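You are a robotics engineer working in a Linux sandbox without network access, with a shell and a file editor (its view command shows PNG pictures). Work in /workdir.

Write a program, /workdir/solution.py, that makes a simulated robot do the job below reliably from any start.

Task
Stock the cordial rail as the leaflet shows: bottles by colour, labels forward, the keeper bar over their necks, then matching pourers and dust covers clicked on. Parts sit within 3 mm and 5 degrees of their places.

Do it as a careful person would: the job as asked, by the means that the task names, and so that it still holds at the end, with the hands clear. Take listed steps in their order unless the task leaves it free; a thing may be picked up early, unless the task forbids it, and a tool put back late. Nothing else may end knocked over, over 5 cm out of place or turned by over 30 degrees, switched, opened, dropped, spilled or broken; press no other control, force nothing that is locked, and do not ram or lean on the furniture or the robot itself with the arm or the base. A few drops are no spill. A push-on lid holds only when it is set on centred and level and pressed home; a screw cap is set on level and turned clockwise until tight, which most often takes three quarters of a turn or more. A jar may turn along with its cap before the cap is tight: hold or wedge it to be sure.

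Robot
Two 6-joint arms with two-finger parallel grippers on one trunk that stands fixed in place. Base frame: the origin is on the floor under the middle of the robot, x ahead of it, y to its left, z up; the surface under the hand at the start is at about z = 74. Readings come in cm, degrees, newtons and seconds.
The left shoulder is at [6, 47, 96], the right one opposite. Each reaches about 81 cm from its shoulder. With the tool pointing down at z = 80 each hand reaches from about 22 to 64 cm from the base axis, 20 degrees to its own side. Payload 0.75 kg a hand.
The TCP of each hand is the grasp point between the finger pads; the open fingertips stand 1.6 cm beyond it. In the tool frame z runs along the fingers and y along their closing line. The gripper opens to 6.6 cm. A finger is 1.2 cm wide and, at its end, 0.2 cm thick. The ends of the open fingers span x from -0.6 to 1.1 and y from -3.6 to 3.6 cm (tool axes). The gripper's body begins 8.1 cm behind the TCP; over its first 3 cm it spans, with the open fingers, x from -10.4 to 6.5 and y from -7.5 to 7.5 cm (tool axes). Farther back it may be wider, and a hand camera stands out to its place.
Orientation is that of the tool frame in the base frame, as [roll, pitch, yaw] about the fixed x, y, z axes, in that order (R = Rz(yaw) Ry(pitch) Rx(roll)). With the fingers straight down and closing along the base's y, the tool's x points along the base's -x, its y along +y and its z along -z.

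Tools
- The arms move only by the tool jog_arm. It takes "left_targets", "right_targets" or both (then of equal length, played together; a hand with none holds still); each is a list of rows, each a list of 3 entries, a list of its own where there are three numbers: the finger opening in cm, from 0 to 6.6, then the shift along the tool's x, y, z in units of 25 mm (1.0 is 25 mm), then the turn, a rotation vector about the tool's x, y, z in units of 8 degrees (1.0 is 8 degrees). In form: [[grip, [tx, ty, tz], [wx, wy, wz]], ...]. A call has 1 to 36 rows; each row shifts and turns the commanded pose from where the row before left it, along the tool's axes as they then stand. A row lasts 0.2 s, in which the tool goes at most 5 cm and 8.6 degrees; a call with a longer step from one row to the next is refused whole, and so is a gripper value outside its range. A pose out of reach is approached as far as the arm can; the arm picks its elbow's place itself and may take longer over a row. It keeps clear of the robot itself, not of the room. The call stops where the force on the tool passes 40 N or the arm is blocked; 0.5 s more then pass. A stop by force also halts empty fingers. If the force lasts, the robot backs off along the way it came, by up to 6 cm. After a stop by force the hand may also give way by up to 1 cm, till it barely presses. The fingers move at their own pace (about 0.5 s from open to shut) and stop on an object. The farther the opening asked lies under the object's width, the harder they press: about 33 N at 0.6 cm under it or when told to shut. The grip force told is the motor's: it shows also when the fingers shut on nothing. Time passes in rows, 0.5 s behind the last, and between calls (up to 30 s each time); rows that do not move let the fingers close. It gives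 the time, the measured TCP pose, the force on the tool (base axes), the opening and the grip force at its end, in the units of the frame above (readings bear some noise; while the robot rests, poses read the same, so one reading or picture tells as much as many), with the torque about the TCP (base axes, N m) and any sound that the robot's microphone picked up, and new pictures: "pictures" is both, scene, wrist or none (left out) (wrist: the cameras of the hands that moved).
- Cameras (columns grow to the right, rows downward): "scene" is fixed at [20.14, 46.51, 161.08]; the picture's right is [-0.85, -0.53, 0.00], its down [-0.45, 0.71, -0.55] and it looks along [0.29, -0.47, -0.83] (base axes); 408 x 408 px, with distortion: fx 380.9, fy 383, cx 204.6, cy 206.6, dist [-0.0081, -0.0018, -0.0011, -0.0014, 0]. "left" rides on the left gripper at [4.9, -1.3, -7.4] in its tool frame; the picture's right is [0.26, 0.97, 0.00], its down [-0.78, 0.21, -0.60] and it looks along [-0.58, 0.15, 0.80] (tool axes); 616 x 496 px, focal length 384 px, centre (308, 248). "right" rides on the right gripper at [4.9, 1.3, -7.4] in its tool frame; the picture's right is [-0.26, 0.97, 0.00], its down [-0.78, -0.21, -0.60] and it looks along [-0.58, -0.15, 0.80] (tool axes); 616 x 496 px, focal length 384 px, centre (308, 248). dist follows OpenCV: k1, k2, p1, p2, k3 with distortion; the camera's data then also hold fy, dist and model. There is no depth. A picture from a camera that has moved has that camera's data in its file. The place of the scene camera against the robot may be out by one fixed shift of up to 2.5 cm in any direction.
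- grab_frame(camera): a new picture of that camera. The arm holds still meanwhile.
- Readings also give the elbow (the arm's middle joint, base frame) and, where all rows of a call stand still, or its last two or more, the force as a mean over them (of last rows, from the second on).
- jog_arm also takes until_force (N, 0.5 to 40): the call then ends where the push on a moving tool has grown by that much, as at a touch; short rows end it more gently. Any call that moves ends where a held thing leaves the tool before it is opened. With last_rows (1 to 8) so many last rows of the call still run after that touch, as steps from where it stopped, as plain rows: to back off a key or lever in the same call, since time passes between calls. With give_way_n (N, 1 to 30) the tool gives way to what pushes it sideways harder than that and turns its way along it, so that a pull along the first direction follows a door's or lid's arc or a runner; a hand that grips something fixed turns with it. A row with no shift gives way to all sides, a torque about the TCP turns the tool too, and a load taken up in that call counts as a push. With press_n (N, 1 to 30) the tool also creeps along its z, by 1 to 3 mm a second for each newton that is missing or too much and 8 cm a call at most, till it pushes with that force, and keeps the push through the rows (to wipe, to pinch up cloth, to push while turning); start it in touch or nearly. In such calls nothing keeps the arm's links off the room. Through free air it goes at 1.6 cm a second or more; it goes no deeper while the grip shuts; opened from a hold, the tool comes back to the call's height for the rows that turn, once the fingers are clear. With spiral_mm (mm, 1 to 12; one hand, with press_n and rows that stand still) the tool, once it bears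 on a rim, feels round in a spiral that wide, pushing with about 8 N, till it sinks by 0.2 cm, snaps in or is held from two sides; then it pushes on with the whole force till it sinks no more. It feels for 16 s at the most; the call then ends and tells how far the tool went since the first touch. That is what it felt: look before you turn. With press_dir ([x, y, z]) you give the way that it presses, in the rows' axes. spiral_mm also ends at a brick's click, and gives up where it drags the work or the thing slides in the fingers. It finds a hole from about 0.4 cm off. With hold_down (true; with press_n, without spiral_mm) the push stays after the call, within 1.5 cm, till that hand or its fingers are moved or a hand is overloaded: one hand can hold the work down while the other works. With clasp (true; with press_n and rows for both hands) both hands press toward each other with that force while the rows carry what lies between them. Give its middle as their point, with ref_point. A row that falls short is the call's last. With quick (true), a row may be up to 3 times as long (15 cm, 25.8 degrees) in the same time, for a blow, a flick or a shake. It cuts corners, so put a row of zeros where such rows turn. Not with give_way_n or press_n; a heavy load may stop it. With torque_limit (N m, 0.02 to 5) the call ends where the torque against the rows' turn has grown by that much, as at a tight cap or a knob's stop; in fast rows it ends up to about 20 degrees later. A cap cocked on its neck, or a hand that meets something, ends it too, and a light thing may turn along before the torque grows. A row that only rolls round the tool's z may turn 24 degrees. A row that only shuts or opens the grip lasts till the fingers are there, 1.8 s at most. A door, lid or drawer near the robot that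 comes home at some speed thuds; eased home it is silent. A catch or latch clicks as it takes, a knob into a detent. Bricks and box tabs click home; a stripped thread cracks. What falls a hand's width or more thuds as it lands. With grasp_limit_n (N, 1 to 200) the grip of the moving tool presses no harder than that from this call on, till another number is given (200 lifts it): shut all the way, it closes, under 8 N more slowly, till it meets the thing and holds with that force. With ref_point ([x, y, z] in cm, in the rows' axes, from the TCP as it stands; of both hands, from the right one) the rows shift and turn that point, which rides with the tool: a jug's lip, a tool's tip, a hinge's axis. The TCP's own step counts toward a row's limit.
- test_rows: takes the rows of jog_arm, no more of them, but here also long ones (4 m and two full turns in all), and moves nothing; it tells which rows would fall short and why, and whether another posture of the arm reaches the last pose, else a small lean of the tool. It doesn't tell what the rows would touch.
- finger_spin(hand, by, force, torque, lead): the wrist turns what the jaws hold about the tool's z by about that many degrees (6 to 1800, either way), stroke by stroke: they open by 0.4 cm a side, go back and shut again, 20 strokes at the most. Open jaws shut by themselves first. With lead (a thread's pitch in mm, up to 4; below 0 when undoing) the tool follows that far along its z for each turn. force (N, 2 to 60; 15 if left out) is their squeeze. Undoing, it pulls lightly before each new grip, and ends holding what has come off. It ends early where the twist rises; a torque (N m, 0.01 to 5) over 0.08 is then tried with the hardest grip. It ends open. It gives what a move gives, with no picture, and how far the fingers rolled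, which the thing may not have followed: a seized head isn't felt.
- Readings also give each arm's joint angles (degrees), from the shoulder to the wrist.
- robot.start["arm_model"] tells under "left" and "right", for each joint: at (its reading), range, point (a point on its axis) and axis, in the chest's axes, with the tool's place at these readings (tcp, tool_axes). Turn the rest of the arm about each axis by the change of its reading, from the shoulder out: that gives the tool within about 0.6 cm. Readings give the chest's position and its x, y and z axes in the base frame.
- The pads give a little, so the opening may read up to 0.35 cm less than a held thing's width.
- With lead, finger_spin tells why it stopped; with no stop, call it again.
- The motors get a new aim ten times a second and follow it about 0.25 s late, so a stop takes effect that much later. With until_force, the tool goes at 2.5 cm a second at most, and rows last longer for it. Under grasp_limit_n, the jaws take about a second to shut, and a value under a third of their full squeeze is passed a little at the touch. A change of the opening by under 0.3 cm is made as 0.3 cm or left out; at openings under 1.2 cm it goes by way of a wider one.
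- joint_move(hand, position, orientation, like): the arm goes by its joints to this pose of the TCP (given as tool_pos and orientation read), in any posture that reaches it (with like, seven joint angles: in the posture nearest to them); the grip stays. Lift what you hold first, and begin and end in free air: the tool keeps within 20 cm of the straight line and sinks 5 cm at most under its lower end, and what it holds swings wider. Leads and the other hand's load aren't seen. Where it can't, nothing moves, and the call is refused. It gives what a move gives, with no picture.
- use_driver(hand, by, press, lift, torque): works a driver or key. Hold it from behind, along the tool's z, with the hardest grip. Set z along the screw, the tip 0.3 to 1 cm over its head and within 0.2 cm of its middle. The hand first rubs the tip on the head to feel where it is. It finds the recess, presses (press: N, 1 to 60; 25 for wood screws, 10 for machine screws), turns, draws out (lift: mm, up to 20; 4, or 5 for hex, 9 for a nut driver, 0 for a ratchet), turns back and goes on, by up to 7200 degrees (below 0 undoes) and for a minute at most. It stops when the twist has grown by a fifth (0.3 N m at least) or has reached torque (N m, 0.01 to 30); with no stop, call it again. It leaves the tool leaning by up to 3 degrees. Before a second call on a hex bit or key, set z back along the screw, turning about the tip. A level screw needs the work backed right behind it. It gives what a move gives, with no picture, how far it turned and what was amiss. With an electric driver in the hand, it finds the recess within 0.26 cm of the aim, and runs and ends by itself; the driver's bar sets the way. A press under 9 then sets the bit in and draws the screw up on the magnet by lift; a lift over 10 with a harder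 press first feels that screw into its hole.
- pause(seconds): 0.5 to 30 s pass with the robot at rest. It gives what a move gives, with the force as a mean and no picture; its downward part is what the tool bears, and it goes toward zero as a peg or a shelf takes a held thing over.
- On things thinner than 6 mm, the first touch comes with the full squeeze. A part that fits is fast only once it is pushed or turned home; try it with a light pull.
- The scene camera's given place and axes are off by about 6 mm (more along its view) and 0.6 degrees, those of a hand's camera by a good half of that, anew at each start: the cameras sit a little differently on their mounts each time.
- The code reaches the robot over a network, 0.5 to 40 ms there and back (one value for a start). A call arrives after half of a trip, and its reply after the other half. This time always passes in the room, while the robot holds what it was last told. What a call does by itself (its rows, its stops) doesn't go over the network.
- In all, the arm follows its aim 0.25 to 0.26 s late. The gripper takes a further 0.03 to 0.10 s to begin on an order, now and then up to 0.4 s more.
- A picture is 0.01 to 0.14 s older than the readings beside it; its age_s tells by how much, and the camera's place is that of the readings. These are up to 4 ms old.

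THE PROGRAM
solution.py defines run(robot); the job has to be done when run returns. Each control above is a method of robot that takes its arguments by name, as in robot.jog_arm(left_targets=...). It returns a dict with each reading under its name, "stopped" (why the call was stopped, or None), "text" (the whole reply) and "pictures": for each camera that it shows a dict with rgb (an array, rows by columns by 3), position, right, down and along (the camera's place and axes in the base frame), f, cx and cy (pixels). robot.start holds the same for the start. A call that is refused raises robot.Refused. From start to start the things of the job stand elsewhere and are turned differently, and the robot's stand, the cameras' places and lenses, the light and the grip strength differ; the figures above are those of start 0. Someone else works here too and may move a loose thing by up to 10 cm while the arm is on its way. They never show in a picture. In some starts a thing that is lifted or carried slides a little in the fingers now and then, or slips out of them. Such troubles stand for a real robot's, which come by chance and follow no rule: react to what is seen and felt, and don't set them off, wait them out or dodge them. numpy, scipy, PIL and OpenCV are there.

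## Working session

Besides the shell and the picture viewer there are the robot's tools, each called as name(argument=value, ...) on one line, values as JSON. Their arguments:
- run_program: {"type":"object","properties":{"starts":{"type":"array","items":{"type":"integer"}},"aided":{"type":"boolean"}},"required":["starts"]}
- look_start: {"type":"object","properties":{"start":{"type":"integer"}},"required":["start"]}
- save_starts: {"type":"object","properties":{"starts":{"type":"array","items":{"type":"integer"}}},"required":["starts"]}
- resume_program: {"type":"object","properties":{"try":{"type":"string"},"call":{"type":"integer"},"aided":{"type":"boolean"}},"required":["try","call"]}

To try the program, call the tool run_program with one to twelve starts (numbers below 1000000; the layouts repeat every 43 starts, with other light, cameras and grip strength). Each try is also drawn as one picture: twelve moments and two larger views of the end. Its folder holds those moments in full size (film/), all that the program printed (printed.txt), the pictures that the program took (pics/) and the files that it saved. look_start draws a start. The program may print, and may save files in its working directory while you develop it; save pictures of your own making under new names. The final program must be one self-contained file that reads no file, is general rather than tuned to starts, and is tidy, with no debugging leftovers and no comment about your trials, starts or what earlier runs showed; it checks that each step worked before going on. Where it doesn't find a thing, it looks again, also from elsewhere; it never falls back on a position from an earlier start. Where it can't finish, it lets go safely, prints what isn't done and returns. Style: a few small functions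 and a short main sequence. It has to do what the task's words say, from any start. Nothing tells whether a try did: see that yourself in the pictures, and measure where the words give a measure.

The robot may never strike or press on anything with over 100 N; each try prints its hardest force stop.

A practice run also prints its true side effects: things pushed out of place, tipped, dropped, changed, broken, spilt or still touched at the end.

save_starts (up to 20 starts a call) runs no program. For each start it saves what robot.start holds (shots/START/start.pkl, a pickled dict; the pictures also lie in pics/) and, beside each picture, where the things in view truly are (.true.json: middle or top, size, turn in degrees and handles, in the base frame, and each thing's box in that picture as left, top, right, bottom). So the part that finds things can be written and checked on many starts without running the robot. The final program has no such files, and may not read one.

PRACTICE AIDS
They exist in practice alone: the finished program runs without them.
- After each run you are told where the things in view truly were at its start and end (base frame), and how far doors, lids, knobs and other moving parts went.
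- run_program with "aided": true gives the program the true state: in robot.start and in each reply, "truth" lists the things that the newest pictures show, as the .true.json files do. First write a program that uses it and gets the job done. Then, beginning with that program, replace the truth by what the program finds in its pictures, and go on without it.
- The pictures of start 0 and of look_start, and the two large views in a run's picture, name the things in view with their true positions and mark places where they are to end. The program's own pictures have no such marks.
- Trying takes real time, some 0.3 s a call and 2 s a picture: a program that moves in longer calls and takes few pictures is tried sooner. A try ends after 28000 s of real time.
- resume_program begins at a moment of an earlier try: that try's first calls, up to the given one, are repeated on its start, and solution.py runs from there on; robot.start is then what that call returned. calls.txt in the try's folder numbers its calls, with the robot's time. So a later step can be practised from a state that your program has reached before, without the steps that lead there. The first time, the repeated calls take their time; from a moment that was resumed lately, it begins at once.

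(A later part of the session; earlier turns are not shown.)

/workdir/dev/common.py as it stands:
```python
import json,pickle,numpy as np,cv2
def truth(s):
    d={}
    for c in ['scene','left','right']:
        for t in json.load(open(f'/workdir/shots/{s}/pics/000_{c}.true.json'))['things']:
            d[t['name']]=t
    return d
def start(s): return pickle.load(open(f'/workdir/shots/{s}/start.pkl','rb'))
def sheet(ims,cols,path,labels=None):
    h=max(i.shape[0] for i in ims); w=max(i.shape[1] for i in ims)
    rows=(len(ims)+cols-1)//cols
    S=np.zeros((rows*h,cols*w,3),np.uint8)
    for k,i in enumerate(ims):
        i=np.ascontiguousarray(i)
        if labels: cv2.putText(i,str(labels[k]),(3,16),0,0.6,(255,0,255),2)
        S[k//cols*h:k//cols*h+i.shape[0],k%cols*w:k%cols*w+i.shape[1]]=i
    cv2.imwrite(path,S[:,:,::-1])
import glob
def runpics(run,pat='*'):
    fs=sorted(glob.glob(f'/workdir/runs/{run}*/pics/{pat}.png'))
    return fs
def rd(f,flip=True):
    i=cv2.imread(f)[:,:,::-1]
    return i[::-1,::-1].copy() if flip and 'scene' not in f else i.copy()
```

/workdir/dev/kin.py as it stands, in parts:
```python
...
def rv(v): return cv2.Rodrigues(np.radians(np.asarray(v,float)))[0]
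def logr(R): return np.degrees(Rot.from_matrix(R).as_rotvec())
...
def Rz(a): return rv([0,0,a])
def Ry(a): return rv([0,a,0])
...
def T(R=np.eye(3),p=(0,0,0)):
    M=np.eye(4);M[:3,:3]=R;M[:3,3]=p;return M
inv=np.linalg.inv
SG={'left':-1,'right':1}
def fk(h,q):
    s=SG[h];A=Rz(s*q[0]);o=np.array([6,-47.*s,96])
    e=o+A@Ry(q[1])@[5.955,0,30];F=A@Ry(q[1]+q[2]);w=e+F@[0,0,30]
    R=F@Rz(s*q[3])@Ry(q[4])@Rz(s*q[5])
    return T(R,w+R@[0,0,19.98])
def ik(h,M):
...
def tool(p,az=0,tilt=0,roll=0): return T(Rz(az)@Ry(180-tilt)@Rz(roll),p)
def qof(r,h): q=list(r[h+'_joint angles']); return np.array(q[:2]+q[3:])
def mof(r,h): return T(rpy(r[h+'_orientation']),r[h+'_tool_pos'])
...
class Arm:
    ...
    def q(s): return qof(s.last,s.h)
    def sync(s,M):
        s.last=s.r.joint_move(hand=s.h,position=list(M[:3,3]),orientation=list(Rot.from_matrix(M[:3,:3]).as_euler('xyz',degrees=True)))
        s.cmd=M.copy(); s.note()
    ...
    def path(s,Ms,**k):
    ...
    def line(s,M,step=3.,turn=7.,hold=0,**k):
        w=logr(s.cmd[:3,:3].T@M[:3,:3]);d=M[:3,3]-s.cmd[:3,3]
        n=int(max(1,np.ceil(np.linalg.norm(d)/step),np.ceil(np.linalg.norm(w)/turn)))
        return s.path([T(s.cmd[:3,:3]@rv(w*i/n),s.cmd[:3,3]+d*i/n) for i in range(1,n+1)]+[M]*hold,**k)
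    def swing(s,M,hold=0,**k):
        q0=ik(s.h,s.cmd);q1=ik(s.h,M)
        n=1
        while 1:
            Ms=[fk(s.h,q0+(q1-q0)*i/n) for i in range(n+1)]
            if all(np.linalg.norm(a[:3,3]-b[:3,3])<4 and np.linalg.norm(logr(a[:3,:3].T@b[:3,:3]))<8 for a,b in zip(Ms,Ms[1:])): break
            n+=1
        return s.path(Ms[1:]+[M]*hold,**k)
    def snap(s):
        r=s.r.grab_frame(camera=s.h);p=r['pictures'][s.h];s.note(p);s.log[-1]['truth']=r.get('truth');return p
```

View /workdir/tmp/a.png

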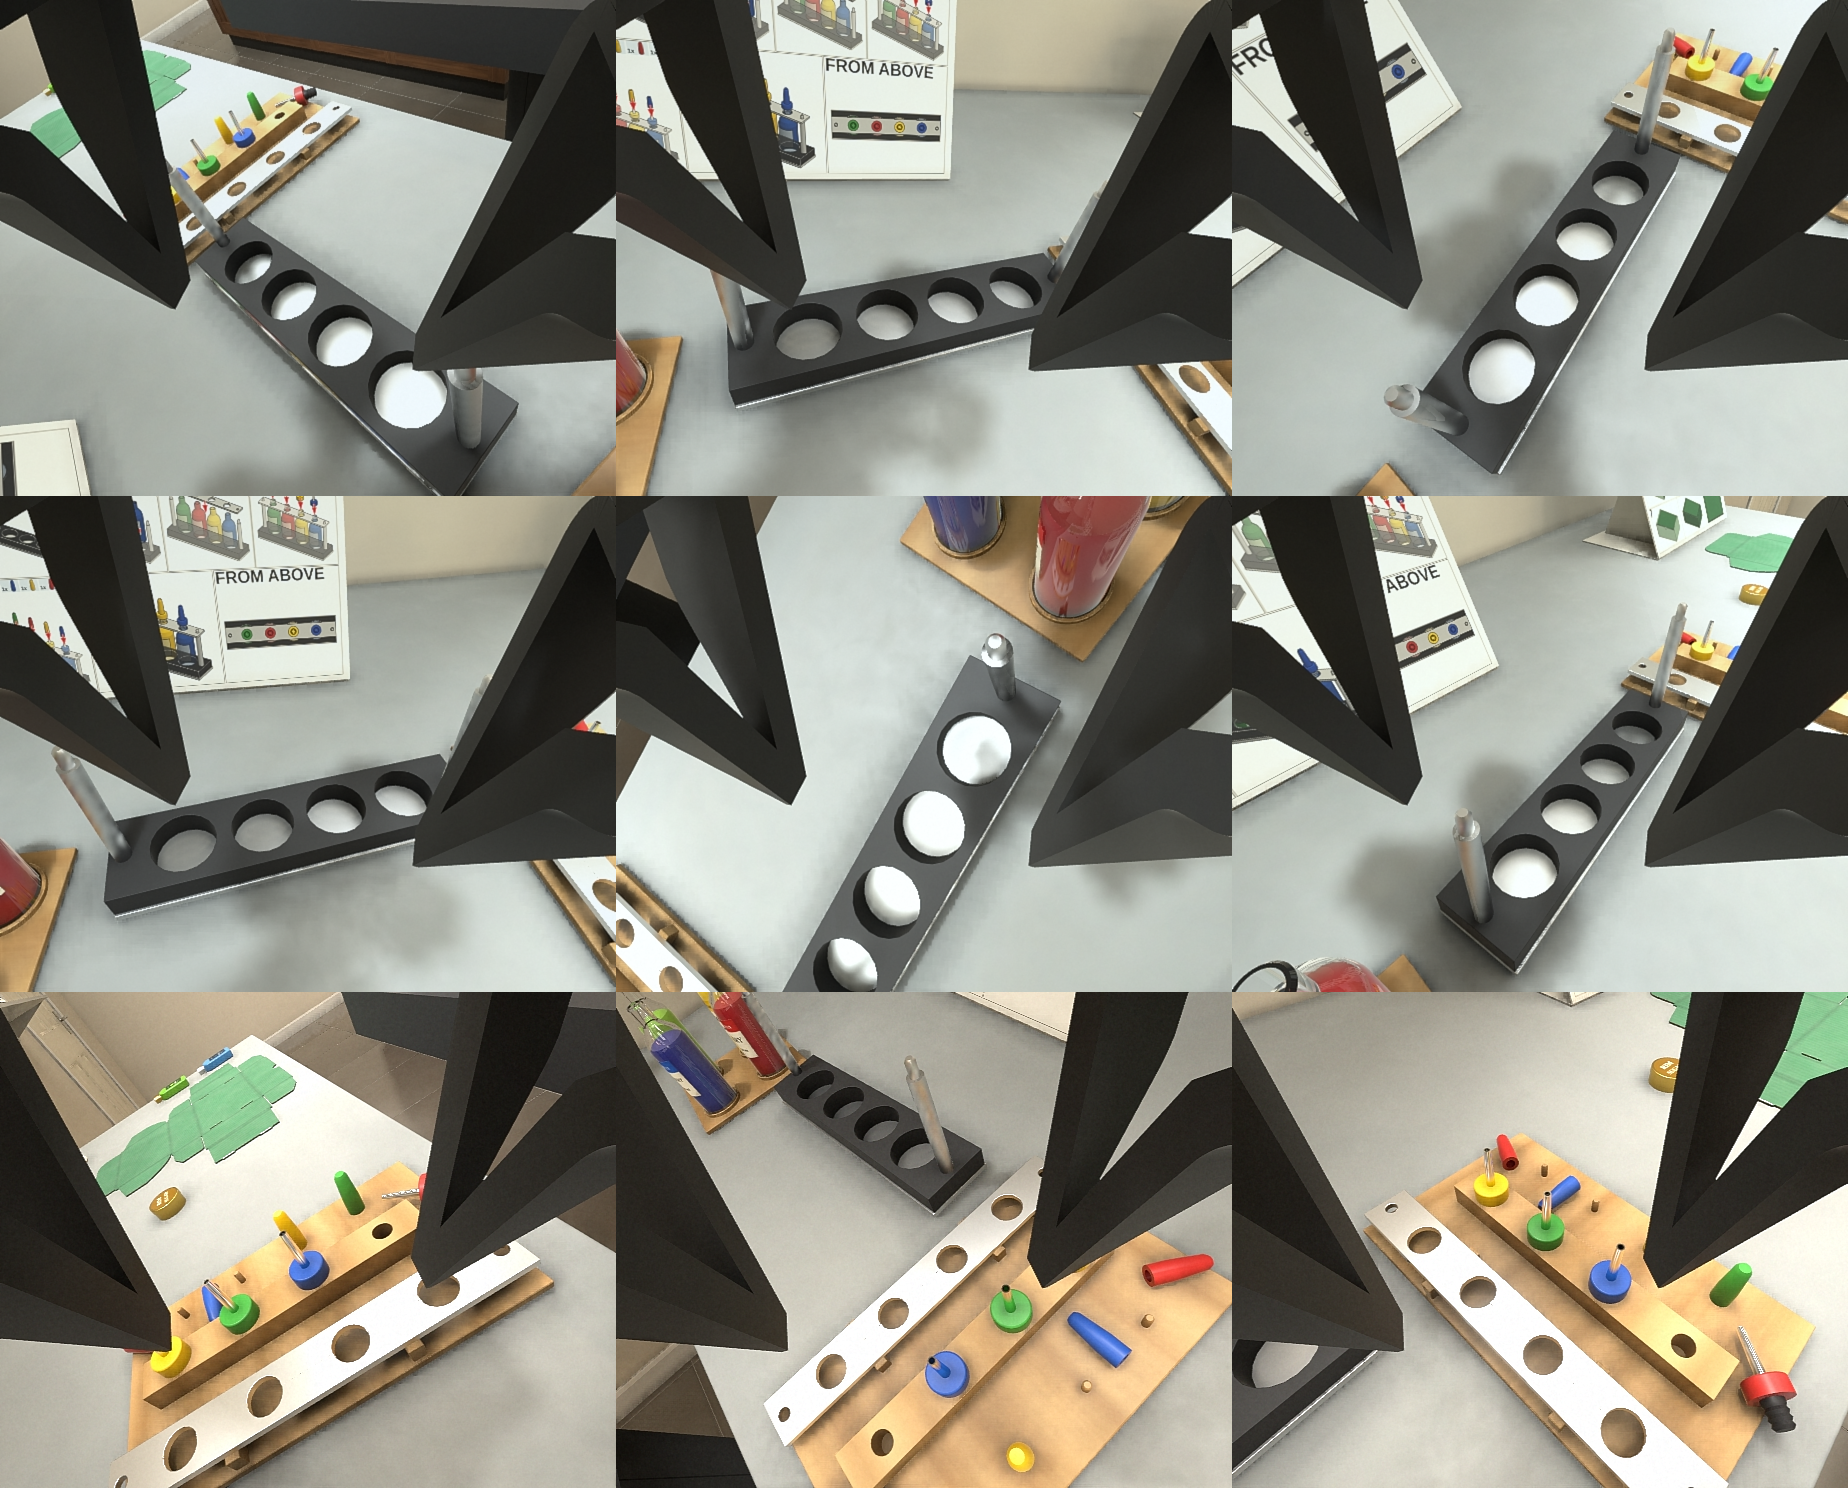

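```bash
cd /workdir/dev; cat > trk.py <<'E'
from kin import *
from scipy.ndimage import map_coordinates
def camof(p): return T(np.array([p['right'],p['down'],p['along']]).T,p['position'])
def proj(X): return X[:,:2]/X[:,2:]*384+[308,248]
def app(M,X): return X@M[:3,:3].T+M[:3,3]
def circle(c,r,n=24):
    a=(np.arange(n)+.5)*2*np.pi/n;o=np.c_[np.cos(a),np.sin(a),0*a]
    return np.array(c)+r*o,np.c_[-o[:,1],o[:,0],0*a],o
def seg(a,b,o,n):
    a=np.array(a,float);b=np.array(b,float);t=(np.arange(n)+.5)/n
    return a+np.outer(t,b-a),np.tile((b-a)/np.linalg.norm(b-a),(n,1)),np.tile(np.array(o,float),(n,1))
def atz(X,eye,z): return X+(eye-X)*((z-X[:,2])/(eye[2]-X[:,2]))[:,None]
def normals(M,X,Tn,O):
    u=proj(app(M,X));t=proj(app(M,X+.01*Tn))-u;o=proj(app(M,X+.01*O))-u
    n=np.c_[t[:,1],-t[:,0]];n/=np.linalg.norm(n,axis=1)[:,None]+1e-12
    return u,n*np.sign((n*o).sum(1))[:,None]
def search(F,u,n,R,thr):
    s=np.arange(-R-1,R+1.01,.5)
    P=u[:,None]+n[:,None]*s[:,None]
    v=map_coordinates(F,[P[...,1],P[...,0]],order=1,cval=np.nan)
    g=np.nan_to_num(v[:,2:]-v[:,:-2],nan=-1)
    k=np.clip(np.argmax(g*(1-.5*np.abs(s[1:-1])/(R+1)),1),2,g.shape[1]-3);i=np.arange(len(u))
    w=np.clip(np.array([g[i,k+j] for j in range(-2,3)])-.3*g[i,k],0,None)
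    d=s[1:-1][k]+.5*(w*np.arange(-2,3)[:,None]).sum(0)/(w.sum(0)+1e-9)
    return d,(g[i,k]>thr)&~np.isnan(v[i,k]+v[i,k+2])&(abs(d)<R)
def rail(g,eye):
    h,fl,r,p,lx,ly=g;E=[]
    for k in(-1.5,-.5,.5,1.5):
        c=np.array([k*p,0,0])
        for z,z2 in((h,fl),(fl,h)):
            X,Tn,O=circle(c+[0,0,z],r,40);E.append((X,Tn,-O,np.linalg.norm((atz(X,eye,z2)-c)[:,:2],axis=1)<r-.25))
    for s in(-1,1):
        E.append((*seg([-lx,s*ly,h],[lx,s*ly,h],[0,s,0],40),np.full(40,s*eye[1]<ly-1)))
        E.append((*seg([s*lx,-ly,h],[s*lx,ly,h],[s,0,0],12),np.full(12,s*eye[0]<lx-1)))
    return [np.concatenate(e) for e in zip(*E)]
def bar(g,eye):
    th,r,p,r2,p2,lx,ly=g;E=[]
    for x,rr in[(k*p,r) for k in(-1.5,-.5,.5,1.5)]+[(-p2,r2),(p2,r2)]:
        X,Tn,O=circle([x,0,th/2],rr,30 if rr>1 else 16);E.append((X,Tn,-O,((eye-X)*O).sum(1)>0))
    for s in(-1,1):
        E.append((*seg([-lx,s*ly,th/2],[lx,s*ly,th/2],[0,s,0],40),np.full(40,s*eye[1]<ly-1)))
        E.append((*seg([s*lx,-ly,th/2],[s*lx,ly,th/2],[s,0,0],8),np.full(8,s*eye[0]<lx-1)))
    return [np.concatenate(e) for e in zip(*E)]
def twist(x): return T(rv(x[:3]),x[3:])
def fit(F,M,model,g,thr,Rs=(24,16,10,6,4,3,2,2),sig=(3,3,3,1,1,1),mask=None):
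    # M: object->camera
    x=np.zeros(6)
    for R in Rs:
        Mx=M@twist(x);X,Tn,O,vis=model(g,inv(Mx)[:3,3]);u,n=normals(Mx,X,Tn,O)
        d,ok=search(F,u,n,R,thr);ok&=vis;tg=u+n*d[:,None]
        for it in range(3):
            f=lambda x:((proj(app(M@twist(x),X))-tg)*n).sum(1)
            r=f(x);J=np.array([(f(x+e*1e-3)-r)/1e-3 for e in np.eye(6)]).T
            w=ok/(1+(r/(R/4))**2)**2/(R/2)**2
            x=x-np.linalg.solve(J.T@(J*w[:,None])+np.diag(1/np.array(sig)**2.),J.T@(w*r)+x/np.array(sig)**2.)
    good=ok&(abs(r)<1)
    return M@twist(x),good,tg,n,vis,r
def lum(rgb): return cv2.GaussianBlur(np.log(rgb.astype(np.float32).max(2)+25),(0,0),.6)
def woody(rgb):
    f=cv2.GaussianBlur(rgb.astype(np.float32),(0,0),.6);return -f[...,2]/255
E
cat > cal1.py <<'E'
from trk import *
from common import *
import sys
from scipy.optimize import least_squares
out={}
for run in ('008_start3','008_start46'):
  log=pickle.load(open(f'../runs/{run}/log.pkl','rb'));P=[l for l in log if l['pic'] is not None]
  for h,model,g,W,feat,thr in(('left',rail,[2.4,.4,2.48,6,14.8,3.5],T(Rz(92),[51.9,4.8,74]),lum,.1),('right',bar,[.5,1.2,6,.5,13.4,14.7,1.9],T(Rz(-1),[43.6,-15.5,76.25]),woody,.04)):
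    g=np.array(g);Q=[l for l in P if l['h']==h];Ms=[inv(camof(l['pic']))@W for l in Q]
    for rep in range(4):
        res=[]
        for i,l in enumerate(Q):
            F=feat(l['pic']['rgb'])
            if rep==0:
                c=[fit(F,Ms[i]@T(p=(dx,dy,0)),model,g,thr) for dx in(-1,0,1) for dy in(-1,0,1)]
                res.append(max(c,key=lambda a:a[1].sum()))
            else: res.append(fit(F,Ms[i],model,g,thr,Rs=(4,3,2,2),sig=(30,)*6))
        Ms=[r[0] for r in res]
        # geometry update with poses eliminated
        A=np.diag([1e-3]*len(g));b=np.zeros(len(g))
        for M,good,tg,n,vis,r in res:
            eye=inv(M)[:3,3];f=lambda x,gg:((proj(app(M@twist(x),model(gg,eye)[0]))-tg)*n).sum(1)[good]
            r=f(np.zeros(6),g);Jx=np.array([(f(e*1e-3,g)-r)/1e-3 for e in np.eye(6)]).T;Jg=np.array([(f(np.zeros(6),g+e*1e-3)-r)/1e-3 for e in np.eye(len(g))]).T
            Pj=Jg-Jx@np.linalg.lstsq(Jx,Jg,rcond=None)[0];A+=Pj.T@Pj;b+=Pj.T@r
        fix=[3] if h=='left' else [0,2]
        for k in fix: A[k,k]+=1e12
        g=g-np.linalg.solve(A,b)
    print(run,h,np.round(g,3).tolist())
    ims=[]
    for l,(M,good,tg,n,vis,r) in zip(Q,res):
        C=W@inv(M);C0=camof(l['pic']);M0=mof(l['r'],h);Mt=C@inv(C0)@M0
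        l['Ctrue']=C;l['good']=good.sum()
        if len(sys.argv)>1:print(qof(l['r'],h),good.sum(),'%.2f'%r[good].std(),'dTCP',Mt[:3,3]-M0[:3,3],'rot tool',logr(M0[:3,:3].T@Mt[:3,:3]))
        im=l['pic']['rgb'].copy()
        for t in tg[good]: cv2.circle(im,tuple(np.round(t).astype(int)),1,(255,0,255),-1)
        ims.append(im[::-1,::-1])
    out[run,h]=Q
    sheet(ims[:6],3,f'../tmp/{h}.png')
pickle.dump(out,open('../tmp/cal1.pkl','wb'))
E
python3 cal1.py v | head -46
```

```text
008_start3 left [2.412, 0.388, 2.419, 6.0, 14.326, 3.283]
[  28.9   33.9   62.3    9.8   66.6 -120.9] 142 0.20 dTCP [-0.68 -0.48 -0.83] rot tool [ 0.84  1.76 -0.13]
[43.1 18.7 86.4  6.6 62.9  7.5] 156 0.15 dTCP [ 0.29 -0.68 -0.54] rot tool [-1.82 -0.86 -0.12]
[ 39.2  43.7  43.9  -2.3  98.6 -33. ] 155 0.16 dTCP [ 0.05 -0.89 -0.58] rot tool [-2.19  0.86 -1.72]
[50.4 28.4 69.3 -3.3 75.4 21.8] 159 0.14 dTCP [ 0.36 -0.71 -0.45] rot tool [-1.72 -1.56 -0.74]
[ 25.2  30.8  76.5  38.6  53.8 118.7] 142 0.14 dTCP [-0.35 -0.14 -1.25] rot tool [ 0.64 -2.03  0.17]
[ 31.2  21.8  80.6   6.4  70.  -38. ] 149 0.17 dTCP [ 0.06 -0.86 -0.73] rot tool [-1.83  0.81 -0.34]
[ 31.8  45.4  44.2   4.3  91.4 -70.8] 179 0.23 dTCP [-0.34 -0.73 -0.73] rot tool [-1.24  1.92 -1.3 ]
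[ 41.7  45.   34.1  -1.7 105.3 -43. ] 152 0.16 dTCP [ 0.07 -0.75 -0.7 ] rot tool [-1.69  1.04 -2.03]
[ 36.8  40.3  48.    1.9  91.4 -36. ] 144 0.15 dTCP [-0.1  -0.81 -0.67] rot tool [-2.22  0.89 -1.4 ]
[40.7 38.1 46.   0.6 99.9  1.4] 135 0.14 dTCP [ 0.42 -0.89 -0.65] rot tool [-2.28 -0.29 -1.85]
[50.2 30.5 66.5 -3.7 75.6 22.6] 156 0.13 dTCP [ 0.32 -0.68 -0.43] rot tool [-1.7  -1.63 -0.75]
[44.5 30.7 57.2  0.4 94.6 10.2] 150 0.13 dTCP [ 0.57 -0.78 -0.6 ] rot tool [-2.1  -0.79 -1.58]
[ 43.2  45.2  38.5  16.3  79.2 105. ] 158 0.16 dTCP [ 0.34  0.14 -0.84] rot tool [ 0.5  -1.95 -1.02]
[ 38.6  13.8  93.3   4.9  58.5 -17.7] 146 0.16 dTCP [ 0.09 -0.84 -0.64] rot tool [-2.   -0.19  0.07]
[ 52.2  47.5  31.   -1.7 101.5  43.3] 136 0.12 dTCP [ 0.45 -0.45 -0.55] rot tool [-1.09 -2.16 -1.85]
[42.2 24.8 75.3 -0.3 72.9  1.3] 147 0.13 dTCP [ 0.26 -0.82 -0.5 ] rot tool [-2.12 -0.69 -0.57]
[ 26.1   5.8 110.2  20.5  47.3 -51.5] 114 0.11 dTCP [-0.07 -0.9  -0.84] rot tool [-1.13  0.75  0.67]
[45.1 21.3 75.5 -1.5 74.8  1. ] 163 0.15 dTCP [ 0.31 -0.79 -0.55] rot tool [-2.11 -0.67 -0.71]
[50.5 39.6 46.5  0.  94.4 12.4] 167 0.15 dTCP [ 0.4  -0.59 -0.56] rot tool [-1.97 -1.18 -1.56]
[ 23.2  38.7  56.8  12.9  81.4 -85.4] 121 0.15 dTCP [-0.45 -0.78 -0.81] rot tool [-0.39  2.26 -0.85]
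[ 19.1  22.7  84.3  23.8  67.  -77.3] 100 0.10 dTCP [-0.38 -0.79 -0.86] rot tool [-0.57  2.15 -0.18]
[ 32.1  45.8  43.9  28.5  75.8 103.1] 149 0.26 dTCP [-0.03  0.04 -1.2 ] rot tool [ 0.5  -2.37 -0.73]
008_start3 right [0.5, 1.208, 6.0, 0.46, 13.245, 14.201, 1.809]
[ 61.2  37.7  67.2 -30.2  80.4 163.8] 69 0.27 dTCP [-0.64 -1.61 -0.53] rot tool [1.15 1.48 1.46]
[ 28.   22.7  80.4   7.7  87.5 -39.2] 112 0.16 dTCP [ 0.26  0.1  -0.56] rot tool [-4.65 -1.6   1.27]
[48.5 27.  77.7 -3.6 75.2 78.8] 104 0.17 dTCP [ 0.09 -1.18 -0.82] rot tool [-0.1   4.09  2.33]
[ 60.2  37.1  56.4 -14.9  91.3 104.7] 92 0.33 dTCP [-0.33 -1.64 -0.98] rot tool [0.73 2.58 0.64]
[37.4 37.8 53.6 11.  95.9 61.5] 107 0.18 dTCP [-0.05 -1.24 -0.47] rot tool [-2.58  4.62  0.49]
[ 43.5   6.7 102.1   1.4  67.6  29.5] 99 0.20 dTCP [ 0.34 -0.51 -0.9 ] rot tool [-2.9   2.98  2.77]
[ 38.8  -1.8 111.8 -19.9  48.9 -91.1] 123 0.17 dTCP [ 0.17 -0.2  -1.35] rot tool [-2.23 -2.34  3.72]
[  32.9   27.7   72.9    1.    79.9 -144.2] 87 0.16 dTCP [-0.2  -0.05 -0.74] rot tool [ 2.31 -3.51  1.93]
[ 58.7   0.6 128.4 -45.2  53.9   9.2] 22 0.36 dTCP [ 0.08 -0.19 -1.44] rot tool [-0.4  -5.24  2.43]
[46.6 26.2 75.5 -3.6 79.3 94.8] 82 0.16 dTCP [ 0.08 -1.27 -0.81] rot tool [0.94 4.86 2.15]
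[ 43.7 -16.4 133.3 -18.9  48.2 -14.2] 29 0.34 dTCP [-1.83 -3.03 -2.75] rot tool [-0.3  -6.62  5.5 ]
[ 43.4   2.8 103.3  -0.1  69.7  37.8] 99 0.17 dTCP [ 0.21 -0.44 -1.07] rot tool [-2.41  3.16  2.67]
[  72.8   -6.2  122.5  -52.2   54.9 -135.5] 11 0.35 dTCP [-2.07 -2.31 -0.08] rot tool [-1.07  5.44  9.61]
[ 45.7 -16.3 135.7 -10.6  42.3  15.4] 21 0.24 dTCP [-0.09 -1.46 -1.5 ] rot tool [-1.95 -2.71  1.38]
[ 34.5  21.4  81.6  -2.4  87.4 -12.2] 117 0.21 dTCP [ 0.19 -0.18 -0.78] rot tool [-4.96  0.84  1.31]
[ 29.4   4.9 113.6   5.7  53.3 -31.4] 94 0.22 dTCP [ 0.54  0.03 -0.62] rot tool [-3.97 -0.34  3.53]
[51.3 17.3 93.3 -8.5 65.7 64.4] 66 0.28 dTCP [-0.37 -0.76 -1.22] rot tool [0.23 0.86 2.31]
[ 29.6  17.   98.   12.7  69.4 -26.3] 114 0.18 dTCP [ 0.45  0.03 -0.4 ] rot tool [-4.6  -0.62  2.52]
[ 58.2  20.9  90.2 -15.8  67.9  87.6] 58 0.17 dTCP [-1.37 -2.22 -1.25] rot tool [-4.17 -0.73  1.83]
[46.3 27.6 70.6 -0.6 79.4 96.7] 109 0.17 dTCP [ 0.08 -1.19 -0.8 ] rot tool [1.19 4.41 2.15]
[ 46.2   4.6 111.6  -7.1  57.4  43.8] 87 0.21 dTCP [ 0.39 -0.71 -0.92] rot tool [-1.63  3.55  3.43]
[ 25.   18.5  93.8   2.5  64.2 -92.5] 97 0.22 dTCP [ 0.05  0.26 -0.66] rot tool [-1.54 -3.73  3.01]Exception ignored on flushing sys.stdout:
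BrokenPipeError: [Errno 32] Broken pipe
```

```bash
cd /workdir/dev; sed -i 's/\[2.4,.4,2.48,6,14.8,3.5\]/[2.5,.4,2.5,6.2,14.8,3.4]/; s/\[.5,1.2,6,.5,13.4,14.7,1.9\]/[.5,1.25,6.2,.475,13.7,14.7,1.9]/' cal1.py; python3 cal1.py; cat > cal2.py <<'E'
from trk import *
from scipy.optimize import least_squares
out=pickle.load(open('../tmp/cal1.pkl','rb'))
def frames(h,q):
    s=SG[h];A=Rz(s*q[0]);o=np.array([6,-47.*s,96])
    e=o+A@Ry(q[1])@[5.955,0,30];F=A@Ry(q[1]+q[2]);w=e+F@[0,0,30];G=F@Rz(s*q[3]);R=G@Ry(q[4])@Rz(s*q[5])
    return [o,o,e,w,w,w],[s*A[:,2],A[:,1],A[:,1],s*F[:,2],G[:,1],s*R[:,2]],w,R
def grav(h,q):
    P,Ax,w,R=frames(h,q);ms=[(.8,(P[1]+P[2])/2,2),(.8,(P[2]+w)/2,3),(.9,w+R@[-.8,0,8],6)]
    return np.array([sum(m*9.81*Ax[j]@np.cross((c-P[j])/100,[0,0,-1]) for m,c,k in ms if j<k) for j in range(6)])
for (run,h),Q in out.items():
    Q=[l for l in Q if l['good']>(100 if h=='left' else 85)]
    for name,use in(('off+cam',[0,1]),('off+cam+sag',[0,1,2]),('off+cam+sag+lag',[0,1,2,3]),('+base',[0,1,2,4]),('+sign',[0,1,2,5])):
        def res(x,show=False):
            x=x.reshape(-1,6);R=[]
            for l in Q:
                M0=mof(l['r'],h);q=ik(h,M0);C0=inv(M0)@camof(l['pic']);lag=ik(h,l['cmd'])-q;tau=grav(h,q)
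                dq=x[0]+x[2]*tau*(2 in use)+x[3]*lag*(3 in use)+x[5]*np.tanh(tau/.05)*(5 in use)
                B=T(p=[6,-47*SG[h],96]);C=B@twist(x[4]*(4 in use))@inv(B)@fk(h,q+dq)@C0@twist(x[1])
                Wc=T(p=[50,0,76])@twist(x[6]*[0,0,1,1,1,0])@T(p=[-50,0,-76])@l['Ctrue']
                D=inv(C@T(p=[0,0,25]))@Wc@T(p=[0,0,25]);R.append(np.r_[logr(D[:3,:3])/.2,D[:3,3]/.05])
            if show: return np.array(R)*([.2]*3+[.05]*3)
            return np.r_[np.ravel(R),x[0]/3,x[1]/.4,x[2]/2,x[3]/2,x[4]/1,x[5]/1,x[6]/[1,1,.3,.05,.05,1]]
        s=least_squares(res,np.zeros(42),loss='soft_l1',f_scale=2,max_nfev=12);r=res(s.x,True);x=s.x.reshape(-1,6)
        print(run,h,len(Q),name,'rms',np.sqrt((r**2).mean(0)))
        if name in('off+cam+sag','+sign'): print('    ',*[x[k] for k in use])
E
python3 cal2.py
```

```text
008_start3 left [2.49, 0.41, 2.498, 6.2, 14.798, 3.393]
008_start3 right [0.5, 1.249, 6.2, 0.483, 13.696, 14.679, 1.867]
008_start46 left [2.489, 0.411, 2.498, 6.2, 14.799, 3.394]
008_start46 right [0.5, 1.256, 6.2, 0.487, 13.693, 14.675, 1.86]
008_start3 left 22 off+cam rms [0.2  0.13 0.22 0.03 0.05 0.05]
008_start3 left 22 off+cam+sag rms [0.22 0.14 0.16 0.03 0.04 0.04]
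     [ 1.2   0.1   0.3  -2.58 -0.66  1.62] [-0.23  0.27 -0.72 -0.31  0.25 -0.29] [ 0.   -0.01 -0.03  0.88  0.22  0.04]
008_start3 left 22 off+cam+sag+lag rms [0.22 0.13 0.15 0.03 0.04 0.04]
008_start3 left 22 +base rms [0.13 0.08 0.08 0.02 0.03 0.02]
008_start3 left 22 +sign rms [0.21 0.16 0.17 0.03 0.04 0.05]
     [ 1.17  0.13  0.11 -2.59 -0.66  1.25] [-0.24  0.39 -0.89 -0.31  0.26 -0.32] [ 0.   -0.02 -0.04  0.37  0.1   0.01] [-0.    0.12  0.11  0.06  0.03  0.24]
008_start3 right 17 off+cam rms [0.2  0.17 0.1  0.03 0.02 0.03]
008_start3 right 17 off+cam+sag rms [0.17 0.17 0.09 0.02 0.02 0.03]
     [-2.41 -0.18  0.03  4.04  1.37 -0.34] [ 0.21  0.46  0.07 -0.35  0.01  0.11] [ 0.   -0.01  0.06 -0.54 -0.12 -0.02]
008_start3 right 17 off+cam+sag+lag rms [0.17 0.16 0.09 0.02 0.02 0.02]
008_start3 right 17 +base rms [0.13 0.14 0.07 0.02 0.02 0.02]
008_start3 right 17 +sign rms [0.17 0.15 0.08 0.02 0.02 0.03]
     [-2.09  0.23 -0.06  4.04  1.37 -0.59] [ 0.22  0.3   0.24 -0.32  0.05  0.07] [ 0.   -0.04  0.02 -0.85 -0.44  0.03] [-0.    0.03 -0.01 -0.01  0.04 -0.04]
008_start46 left 21 off+cam rms [0.18 0.11 0.2  0.03 0.05 0.05]
008_start46 left 21 off+cam+sag rms [0.21 0.12 0.15 0.03 0.04 0.05]
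     [ 1.15 -0.08  1.28 -2.52 -0.7   2.49] [-0.32  0.1   0.04 -0.15 -0.15  0.43] [-0.    0.   -0.28  0.79  0.42  0.15]
008_start46 left 21 off+cam+sag+lag rms [0.19 0.12 0.13 0.03 0.04 0.05]
008_start46 left 21 +base rms [0.1  0.07 0.06 0.03 0.03 0.03]
008_start46 left 21 +sign rms [0.2  0.12 0.15 0.03 0.04 0.05]
     [ 1.15 -0.07  1.24 -2.52 -0.71  2.48] [-0.32  0.1   0.04 -0.15 -0.15  0.43] [ 0.    0.   -0.3   0.59  0.28  0.02] [ 0.   -0.01  0.14  0.03  0.04  0.08]
008_start46 right 16 off+cam rms [0.3  0.26 0.15 0.04 0.04 0.03]
008_start46 right 16 off+cam+sag rms [0.27 0.25 0.15 0.04 0.03 0.03]
     [-2.13  0.28  0.19  3.95  1.53 -0.34] [-0.47  0.41  0.09  0.08 -0.16 -0.68] [ 0.   -0.04 -0.1  -0.82  0.05 -0.05]
008_start46 right 16 off+cam+sag+lag rms [0.26 0.24 0.16 0.04 0.04 0.03]
008_start46 right 16 +base rms [0.23 0.26 0.16 0.04 0.03 0.03]
008_start46 right 16 +sign rms [0.26 0.27 0.17 0.03 0.03 0.03]
     [-1.86 -0.02  0.21  3.95  1.43 -0.41] [-0.48  0.41  0.13  0.04 -0.15 -0.72] [ 0.   -0.02 -0.04 -0.77  0.03 -0.01] [ 0.   -0.07  0.18  0.01 -0.03 -0.13]
```

```bash
cd /workdir; cat dev/kin.py > solution.py; cat >> solution.py <<'E'
def run(robot):
    log=[];L=Arm(robot,'left',log);R=Arm(robot,'right',log)
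    tr={t['name']:t for t in robot.start['truth']}
    rail=np.array(tr['cordial rail']['centre'][:2]+[76.]);bar=np.array(tr['keeper bar']['centre'])+[0,-4,0]
    rng=np.random.default_rng(int(rail[0]*10))
    L.sync(tool([35,25,104]));R.sync(tool([35,-25,104]))
    def views(A,tgt,N,d0,d1,zmin,tag):
        n=0;s=SG[A.h]
        for _ in range(20000):
            if n>=N: break
            M=tool([0,0,0],rng.uniform(-60,60)+45*s,rng.uniform(-20,60),0)
            if rng.random()<.6: M=M@T(Rz(rng.uniform(-180,180)))
            look=M[:3,:3]@np.array([-.45,-.11*s,.88]);cam=M[:3,:3]@[4.9,1.3*s,-7.4]
            M[:3,3]=tgt+np.r_[rng.normal(0,d0/15,2),0]-look*rng.uniform(d0,d1)-cam
            q=ik(A.h,M)
            if q is None or q[2]<25 or abs(q[3])>80 or not 15<q[4]<120 or abs(q[5])>170 or M[2,3]<zmin or look[2]>-.55 or M[0,3]<25: continue
            up=M.copy();up[2,3]=max(up[2,3],100)
            if ik(A.h,up) is None: continue
            u0=A.cmd.copy();u0[2,3]=max(u0[2,3],100);A.line(u0)
            A.swing(up);A.line(M,hold=1);A.snap();n+=1;log[-1]['tag']=tag
    for A,B in((L,R),(R,L)):
        s=SG[A.h]
        u0=B.cmd.copy();u0[2,3]=max(u0[2,3],100);B.line(u0)
        B.swing(tool([25,50*s,108]))
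        views(A,rail,24,22,40,94,'rail')
        A.swing(tool([30,-14*s,100],0,0,0) if s>0 else tool([36,60,97],0,-10,0))
        if s>0: A.swing(tool([50,-42,90],0,-10,0))
        for g in(6.6,5,4,3,2,1,0,6.6):
            A.grip=g;A.path([A.cmd]*3);A.snap();log[-1]['tag']='finger'
        if s>0:
            views(A,bar,10,22,32,90,'bar')
            for n,t in tr.items():
                if ('pourer' in n or 'cover' in n) and 'board' not in n: views(A,np.array(t['centre']),2,13,20,84,n)
        else:
            for n,t in tr.items():
                if 'cordial bottle' in n: views(A,np.array(t['centre'])+[0,0,4],2,16,24,94,n)
    pickle.dump(log,open('log.pkl','wb'))
E
```

```text
(no output)
```

run_program(starts=[24,1,34], aided=true)

```text
start 24: the program ran to its end; ended at 543 s after 373 calls; force stops 0; side effects: none; picture: runs/009_start24/film.png
truly, at the start (base frame, cm): cordial rail middle [47.2, 16.6, 81.1], turned -178.0 degrees; keeper bar middle [44.1, -6.8, 76.2], turned -6.0 degrees; apple cordial bottle middle [39.4, 35.8, 81.8], turned -86.0 degrees; cherry cordial bottle middle [49.0, 28.1, 81.8], turned -86.0 degrees; lemon cordial bottle middle [48.4, 36.5, 81.8], turned -86.0 degrees; blueberry cordial bottle middle [40.0, 27.5, 81.8], turned -86.0 degrees; green pourer middle [46.4, -13.5, 78.3], turned -96.0 degrees; green dust cover middle [33.8, -18.4, 76.9], turned -96.0 degrees; red pourer middle [34.5, -12.2, 78.3], turned -96.0 degrees; red dust cover middle [54.3, -18.9, 75.5], turned -51.0 degrees; yellow pourer middle [67.2, -27.9, 75.3], turned -51.0 degrees; yellow dust cover middle [39.8, -19.1, 76.9], turned -96.0 degrees; blue pourer middle [40.5, -12.9, 78.3], turned -96.0 degrees; blue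 dust cover middle [44.7, -17.6, 75.5], turned -82.0 degrees; pourer board middle [43.4, -13.2, 75.4], turned -96.0 degrees; bottle board middle [44.2, 32.0, 74.6], turned -86.0 degrees
truly, at the end (base frame, cm): cordial rail middle [56.2, 17.9, 81.1], turned -177.0 degrees; keeper bar middle [44.1, -6.8, 76.2], turned -6.0 degrees; apple cordial bottle middle [39.4, 35.8, 81.8], turned -86.0 degrees; cherry cordial bottle middle [49.0, 28.1, 81.8], turned -86.0 degrees; lemon cordial bottle middle [48.4, 36.5, 81.8], turned -86.0 degrees; blueberry cordial bottle middle [40.0, 27.5, 81.8], turned -86.0 degrees; green pourer middle [46.4, -13.5, 78.3], turned -96.0 degrees; green dust cover middle [33.8, -18.4, 76.9], turned -96.0 degrees; red pourer middle [34.5, -12.2, 78.3], turned -96.0 degrees; red dust cover middle [54.3, -18.9, 75.5], turned -51.0 degrees; yellow pourer middle [67.2, -27.9, 75.3], turned -51.0 degrees; yellow dust cover middle [39.8, -19.1, 76.9], turned -96.0 degrees; blue pourer middle [40.5, -12.9, 78.3], turned -96.0 degrees; blue dust cover middle [44.7, -17.6, 75.5], turned -82.0 degrees; pourer board middle [43.4, -13.2, 75.4], turned -96.0 degrees; sugar tin middle [53.5, -51.0, 74.9], turned -90.0 degrees

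start 1: the program ran to its end; ended at 517 s after 372 calls; force stops 0; side effects: none; picture: runs/009_start1/film.png
truly, at the start (base frame, cm): cordial rail middle [57.1, 12.5, 81.1], turned 108.0 degrees; keeper bar middle [49.8, -10.2, 76.2], turned 0.0 degrees; apple cordial bottle middle [47.4, 47.4, 81.8], turned -106.0 degrees; cherry cordial bottle middle [53.6, 36.8, 81.8], turned -106.0 degrees; lemon cordial bottle middle [56.0, 44.9, 81.8], turned -106.0 degrees; blueberry cordial bottle middle [45.0, 39.3, 81.8], turned -106.0 degrees; green pourer middle [54.3, -19.6, 76.1], turned 82.0 degrees; green dust cover middle [40.7, -22.8, 76.9], turned -90.0 degrees; red pourer middle [35.2, -17.5, 76.1], turned 157.0 degrees; red dust cover middle [61.1, -22.4, 75.5], turned 92.0 degrees; yellow pourer middle [63.6, -16.2, 76.1], turned 18.0 degrees; yellow dust cover middle [44.5, -20.7, 75.5], turned 26.0 degrees; blue pourer middle [46.7, -16.6, 78.3], turned -90.0 degrees; blue dust cover middle [52.7, -22.9, 76.9], turned -90.0 degrees; pourer board middle [49.7, -16.7, 75.4], turned -90.0 degrees; bottle board middle [50.5, 42.1, 74.6], turned -106.0 degrees
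truly, at the end (base frame, cm): cordial rail middle [57.1, 12.5, 81.1], turned 108.0 degrees; keeper bar middle [49.8, -10.2, 76.2], turned 0.0 degrees; apple cordial bottle middle [47.4, 47.4, 81.8], turned -106.0 degrees; cherry cordial bottle middle [53.6, 36.8, 81.8], turned -106.0 degrees; lemon cordial bottle middle [56.0, 44.9, 81.8], turned -106.0 degrees; blueberry cordial bottle middle [45.0, 39.3, 81.8], turned -106.0 degrees; green pourer middle [54.3, -19.6, 76.1], turned 82.0 degrees; green dust cover middle [40.7, -22.8, 76.9], turned -90.0 degrees; red pourer middle [35.2, -17.5, 76.1], turned 157.0 degrees; red dust cover middle [61.1, -22.4, 75.5], turned 92.0 degrees; yellow pourer middle [63.6, -16.2, 76.1], turned 18.0 degrees; yellow dust cover middle [44.5, -20.7, 75.5], turned 26.0 degrees; blue pourer middle [46.7, -16.6, 78.3], turned -90.0 degrees; blue dust cover middle [52.7, -22.9, 76.9], turned -90.0 degrees; pourer board middle [49.7, -16.7, 75.4], turned -90.0 degrees; sugar tin middle [58.5, -46.0, 74.9], turned -90.0 degrees

start 34: the program ran to its end; ended at 499 s after 372 calls; force stops 0; side effects: none; picture: runs/009_start34/film.png
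truly, at the start (base frame, cm): cordial rail middle [52.8, 3.4, 81.1], turned -55.0 degrees; keeper bar middle [50.5, -15.5, 76.2], turned 0.0 degrees; apple cordial bottle middle [44.5, 38.7, 81.8], turned -72.0 degrees; cherry cordial bottle middle [55.6, 33.5, 81.8], turned -72.0 degrees; lemon cordial bottle middle [53.0, 41.5, 81.8], turned -72.0 degrees; blueberry cordial bottle middle [47.1, 30.7, 81.8], turned -72.0 degrees; green pourer middle [53.5, -22.0, 78.3], turned -90.0 degrees; green dust cover middle [44.4, -27.5, 75.5], turned 87.0 degrees; red pourer middle [41.5, -22.0, 78.3], turned -90.0 degrees; red dust cover middle [58.7, -24.8, 75.5], turned -72.0 degrees; yellow pourer middle [68.7, -25.0, 75.3], turned -152.0 degrees; yellow dust cover middle [49.6, -27.1, 75.5], turned 29.0 degrees; blue pourer middle [47.5, -22.0, 78.3], turned -90.0 degrees; blue dust cover middle [54.3, -25.6, 75.5], turned 41.0 degrees; pourer board middle [50.5, -22.0, 75.4], turned -90.0 degrees; sugar tin middle [58.5, -51.0, 74.9], turned -90.0 degrees
truly, at the end (base frame, cm): cordial rail middle [52.8, 3.4, 81.1], turned -55.0 degrees; keeper bar middle [50.5, -15.5, 76.2], turned 0.0 degrees; apple cordial bottle middle [44.5, 38.7, 81.8], turned -72.0 degrees; cherry cordial bottle middle [55.6, 33.5, 81.8], turned -72.0 degrees; lemon cordial bottle middle [53.0, 41.5, 81.8], turned -72.0 degrees; blueberry cordial bottle middle [47.1, 30.7, 81.8], turned -72.0 degrees; green pourer middle [53.5, -22.0, 78.3], turned -90.0 degrees; green dust cover middle [44.4, -27.5, 75.5], turned 87.0 degrees; red pourer middle [41.5, -22.0, 78.3], turned -90.0 degrees; red dust cover middle [58.7, -24.8, 75.5], turned -72.0 degrees; yellow pourer middle [68.7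, -25.0, 75.3], turned -152.0 degrees; yellow dust cover middle [49.6, -27.1, 75.5], turned 29.0 degrees; blue pourer middle [47.5, -22.0, 78.3], turned -90.0 degrees; blue dust cover middle [54.3, -25.6, 75.5], turned 41.0 degrees; pourer board middle [50.5, -22.0, 75.4], turned -90.0 degrees; sugar tin middle [58.5, -51.0, 74.9], turned -90.0 degrees
```

```bash
cd /workdir/dev; python3 -c "
from common import *
log=pickle.load(open('../runs/009_start24/log.pkl','rb'))
last=None
for i,l in enumerate(log):
    for t in (l.get('truth') or l['r'].get('truth') or []):
        if t['name']=='cordial rail' and t['centre']!=last: last=t['centre'];print(i,l['r']['time'],last,l['h'],l['r'][l['h']+'_tool_pos'],[ (log[j]['r']['time'],log[j]['r'][l['h']+'_tool_pos']) for j in range(max(0,i-5),i)])
ims=[]
for run,names in (('24',['yellow pourer','red dust cover','blue pourer','green dust cover']),('1',['green pourer','red pourer','yellow pourer','yellow dust cover']),('34',['cherry cordial bottle','lemon cordial bottle','blueberry cordial bottle','apple cordial bottle'])):
  log=pickle.load(open(f'../runs/009_start{run}/log.pkl','rb'))
  for n in names:
    l=[l for l in log if l.get('tag')==n][0];b=[t['box'] for t in l['truth'] if t['name']==n][0]
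    c=[(b[0]+b[2])//2,(b[1]+b[3])//2];w=max(b[2]-b[0],b[3]-b[1])//2+20
    im=cv2.getRectSubPix(l['pic']['rgb'],(2*w,2*w),tuple(map(float,c)));ims.append(cv2.resize(im,(440,440),interpolation=cv2.INTER_CUBIC)[::-1,::-1])
sheet(ims,4,'../tmp/a.png')"
```

```text
0 1.2 [47.2, 16.6, 81.1] left [35.02, 24.85, 103.08] []
46 63.1 [50.1, 17.0, 81.1] left [54.95, 19.57, 93.16] [(57.2, [42.97, 27.24, 100.97]), (58.1, [43.04, 27.2, 100.93]), (58.1, [43.04, 27.2, 100.93]), (58.9, [43.05, 27.2, 100.94]), (62.0, [54.89, 19.6, 98.86])]
47 63.1 [51.0, 17.1, 81.1] left [54.95, 19.57, 93.16] [(58.1, [43.04, 27.2, 100.93]), (58.1, [43.04, 27.2, 100.93]), (58.9, [43.05, 27.2, 100.94]), (62.0, [54.89, 19.6, 98.86]), (63.1, [54.95, 19.57, 93.16])]
48 64.1 [56.2, 17.9, 81.1] left [54.93, 19.55, 98.82] [(58.1, [43.04, 27.2, 100.93]), (58.9, [43.05, 27.2, 100.94]), (62.0, [54.89, 19.6, 98.86]), (63.1, [54.95, 19.57, 93.16]), (63.1, [54.95, 19.57, 93.16])]Traceback (most recent call last):
  File "<string>", line 12, in <module>
    l=[l for l in log if l.get('tag')==n][0];b=[t['box'] for t in l['truth'] if t['name']==n][0]
                                                ~^^^^^^^
KeyError: 'box'
```

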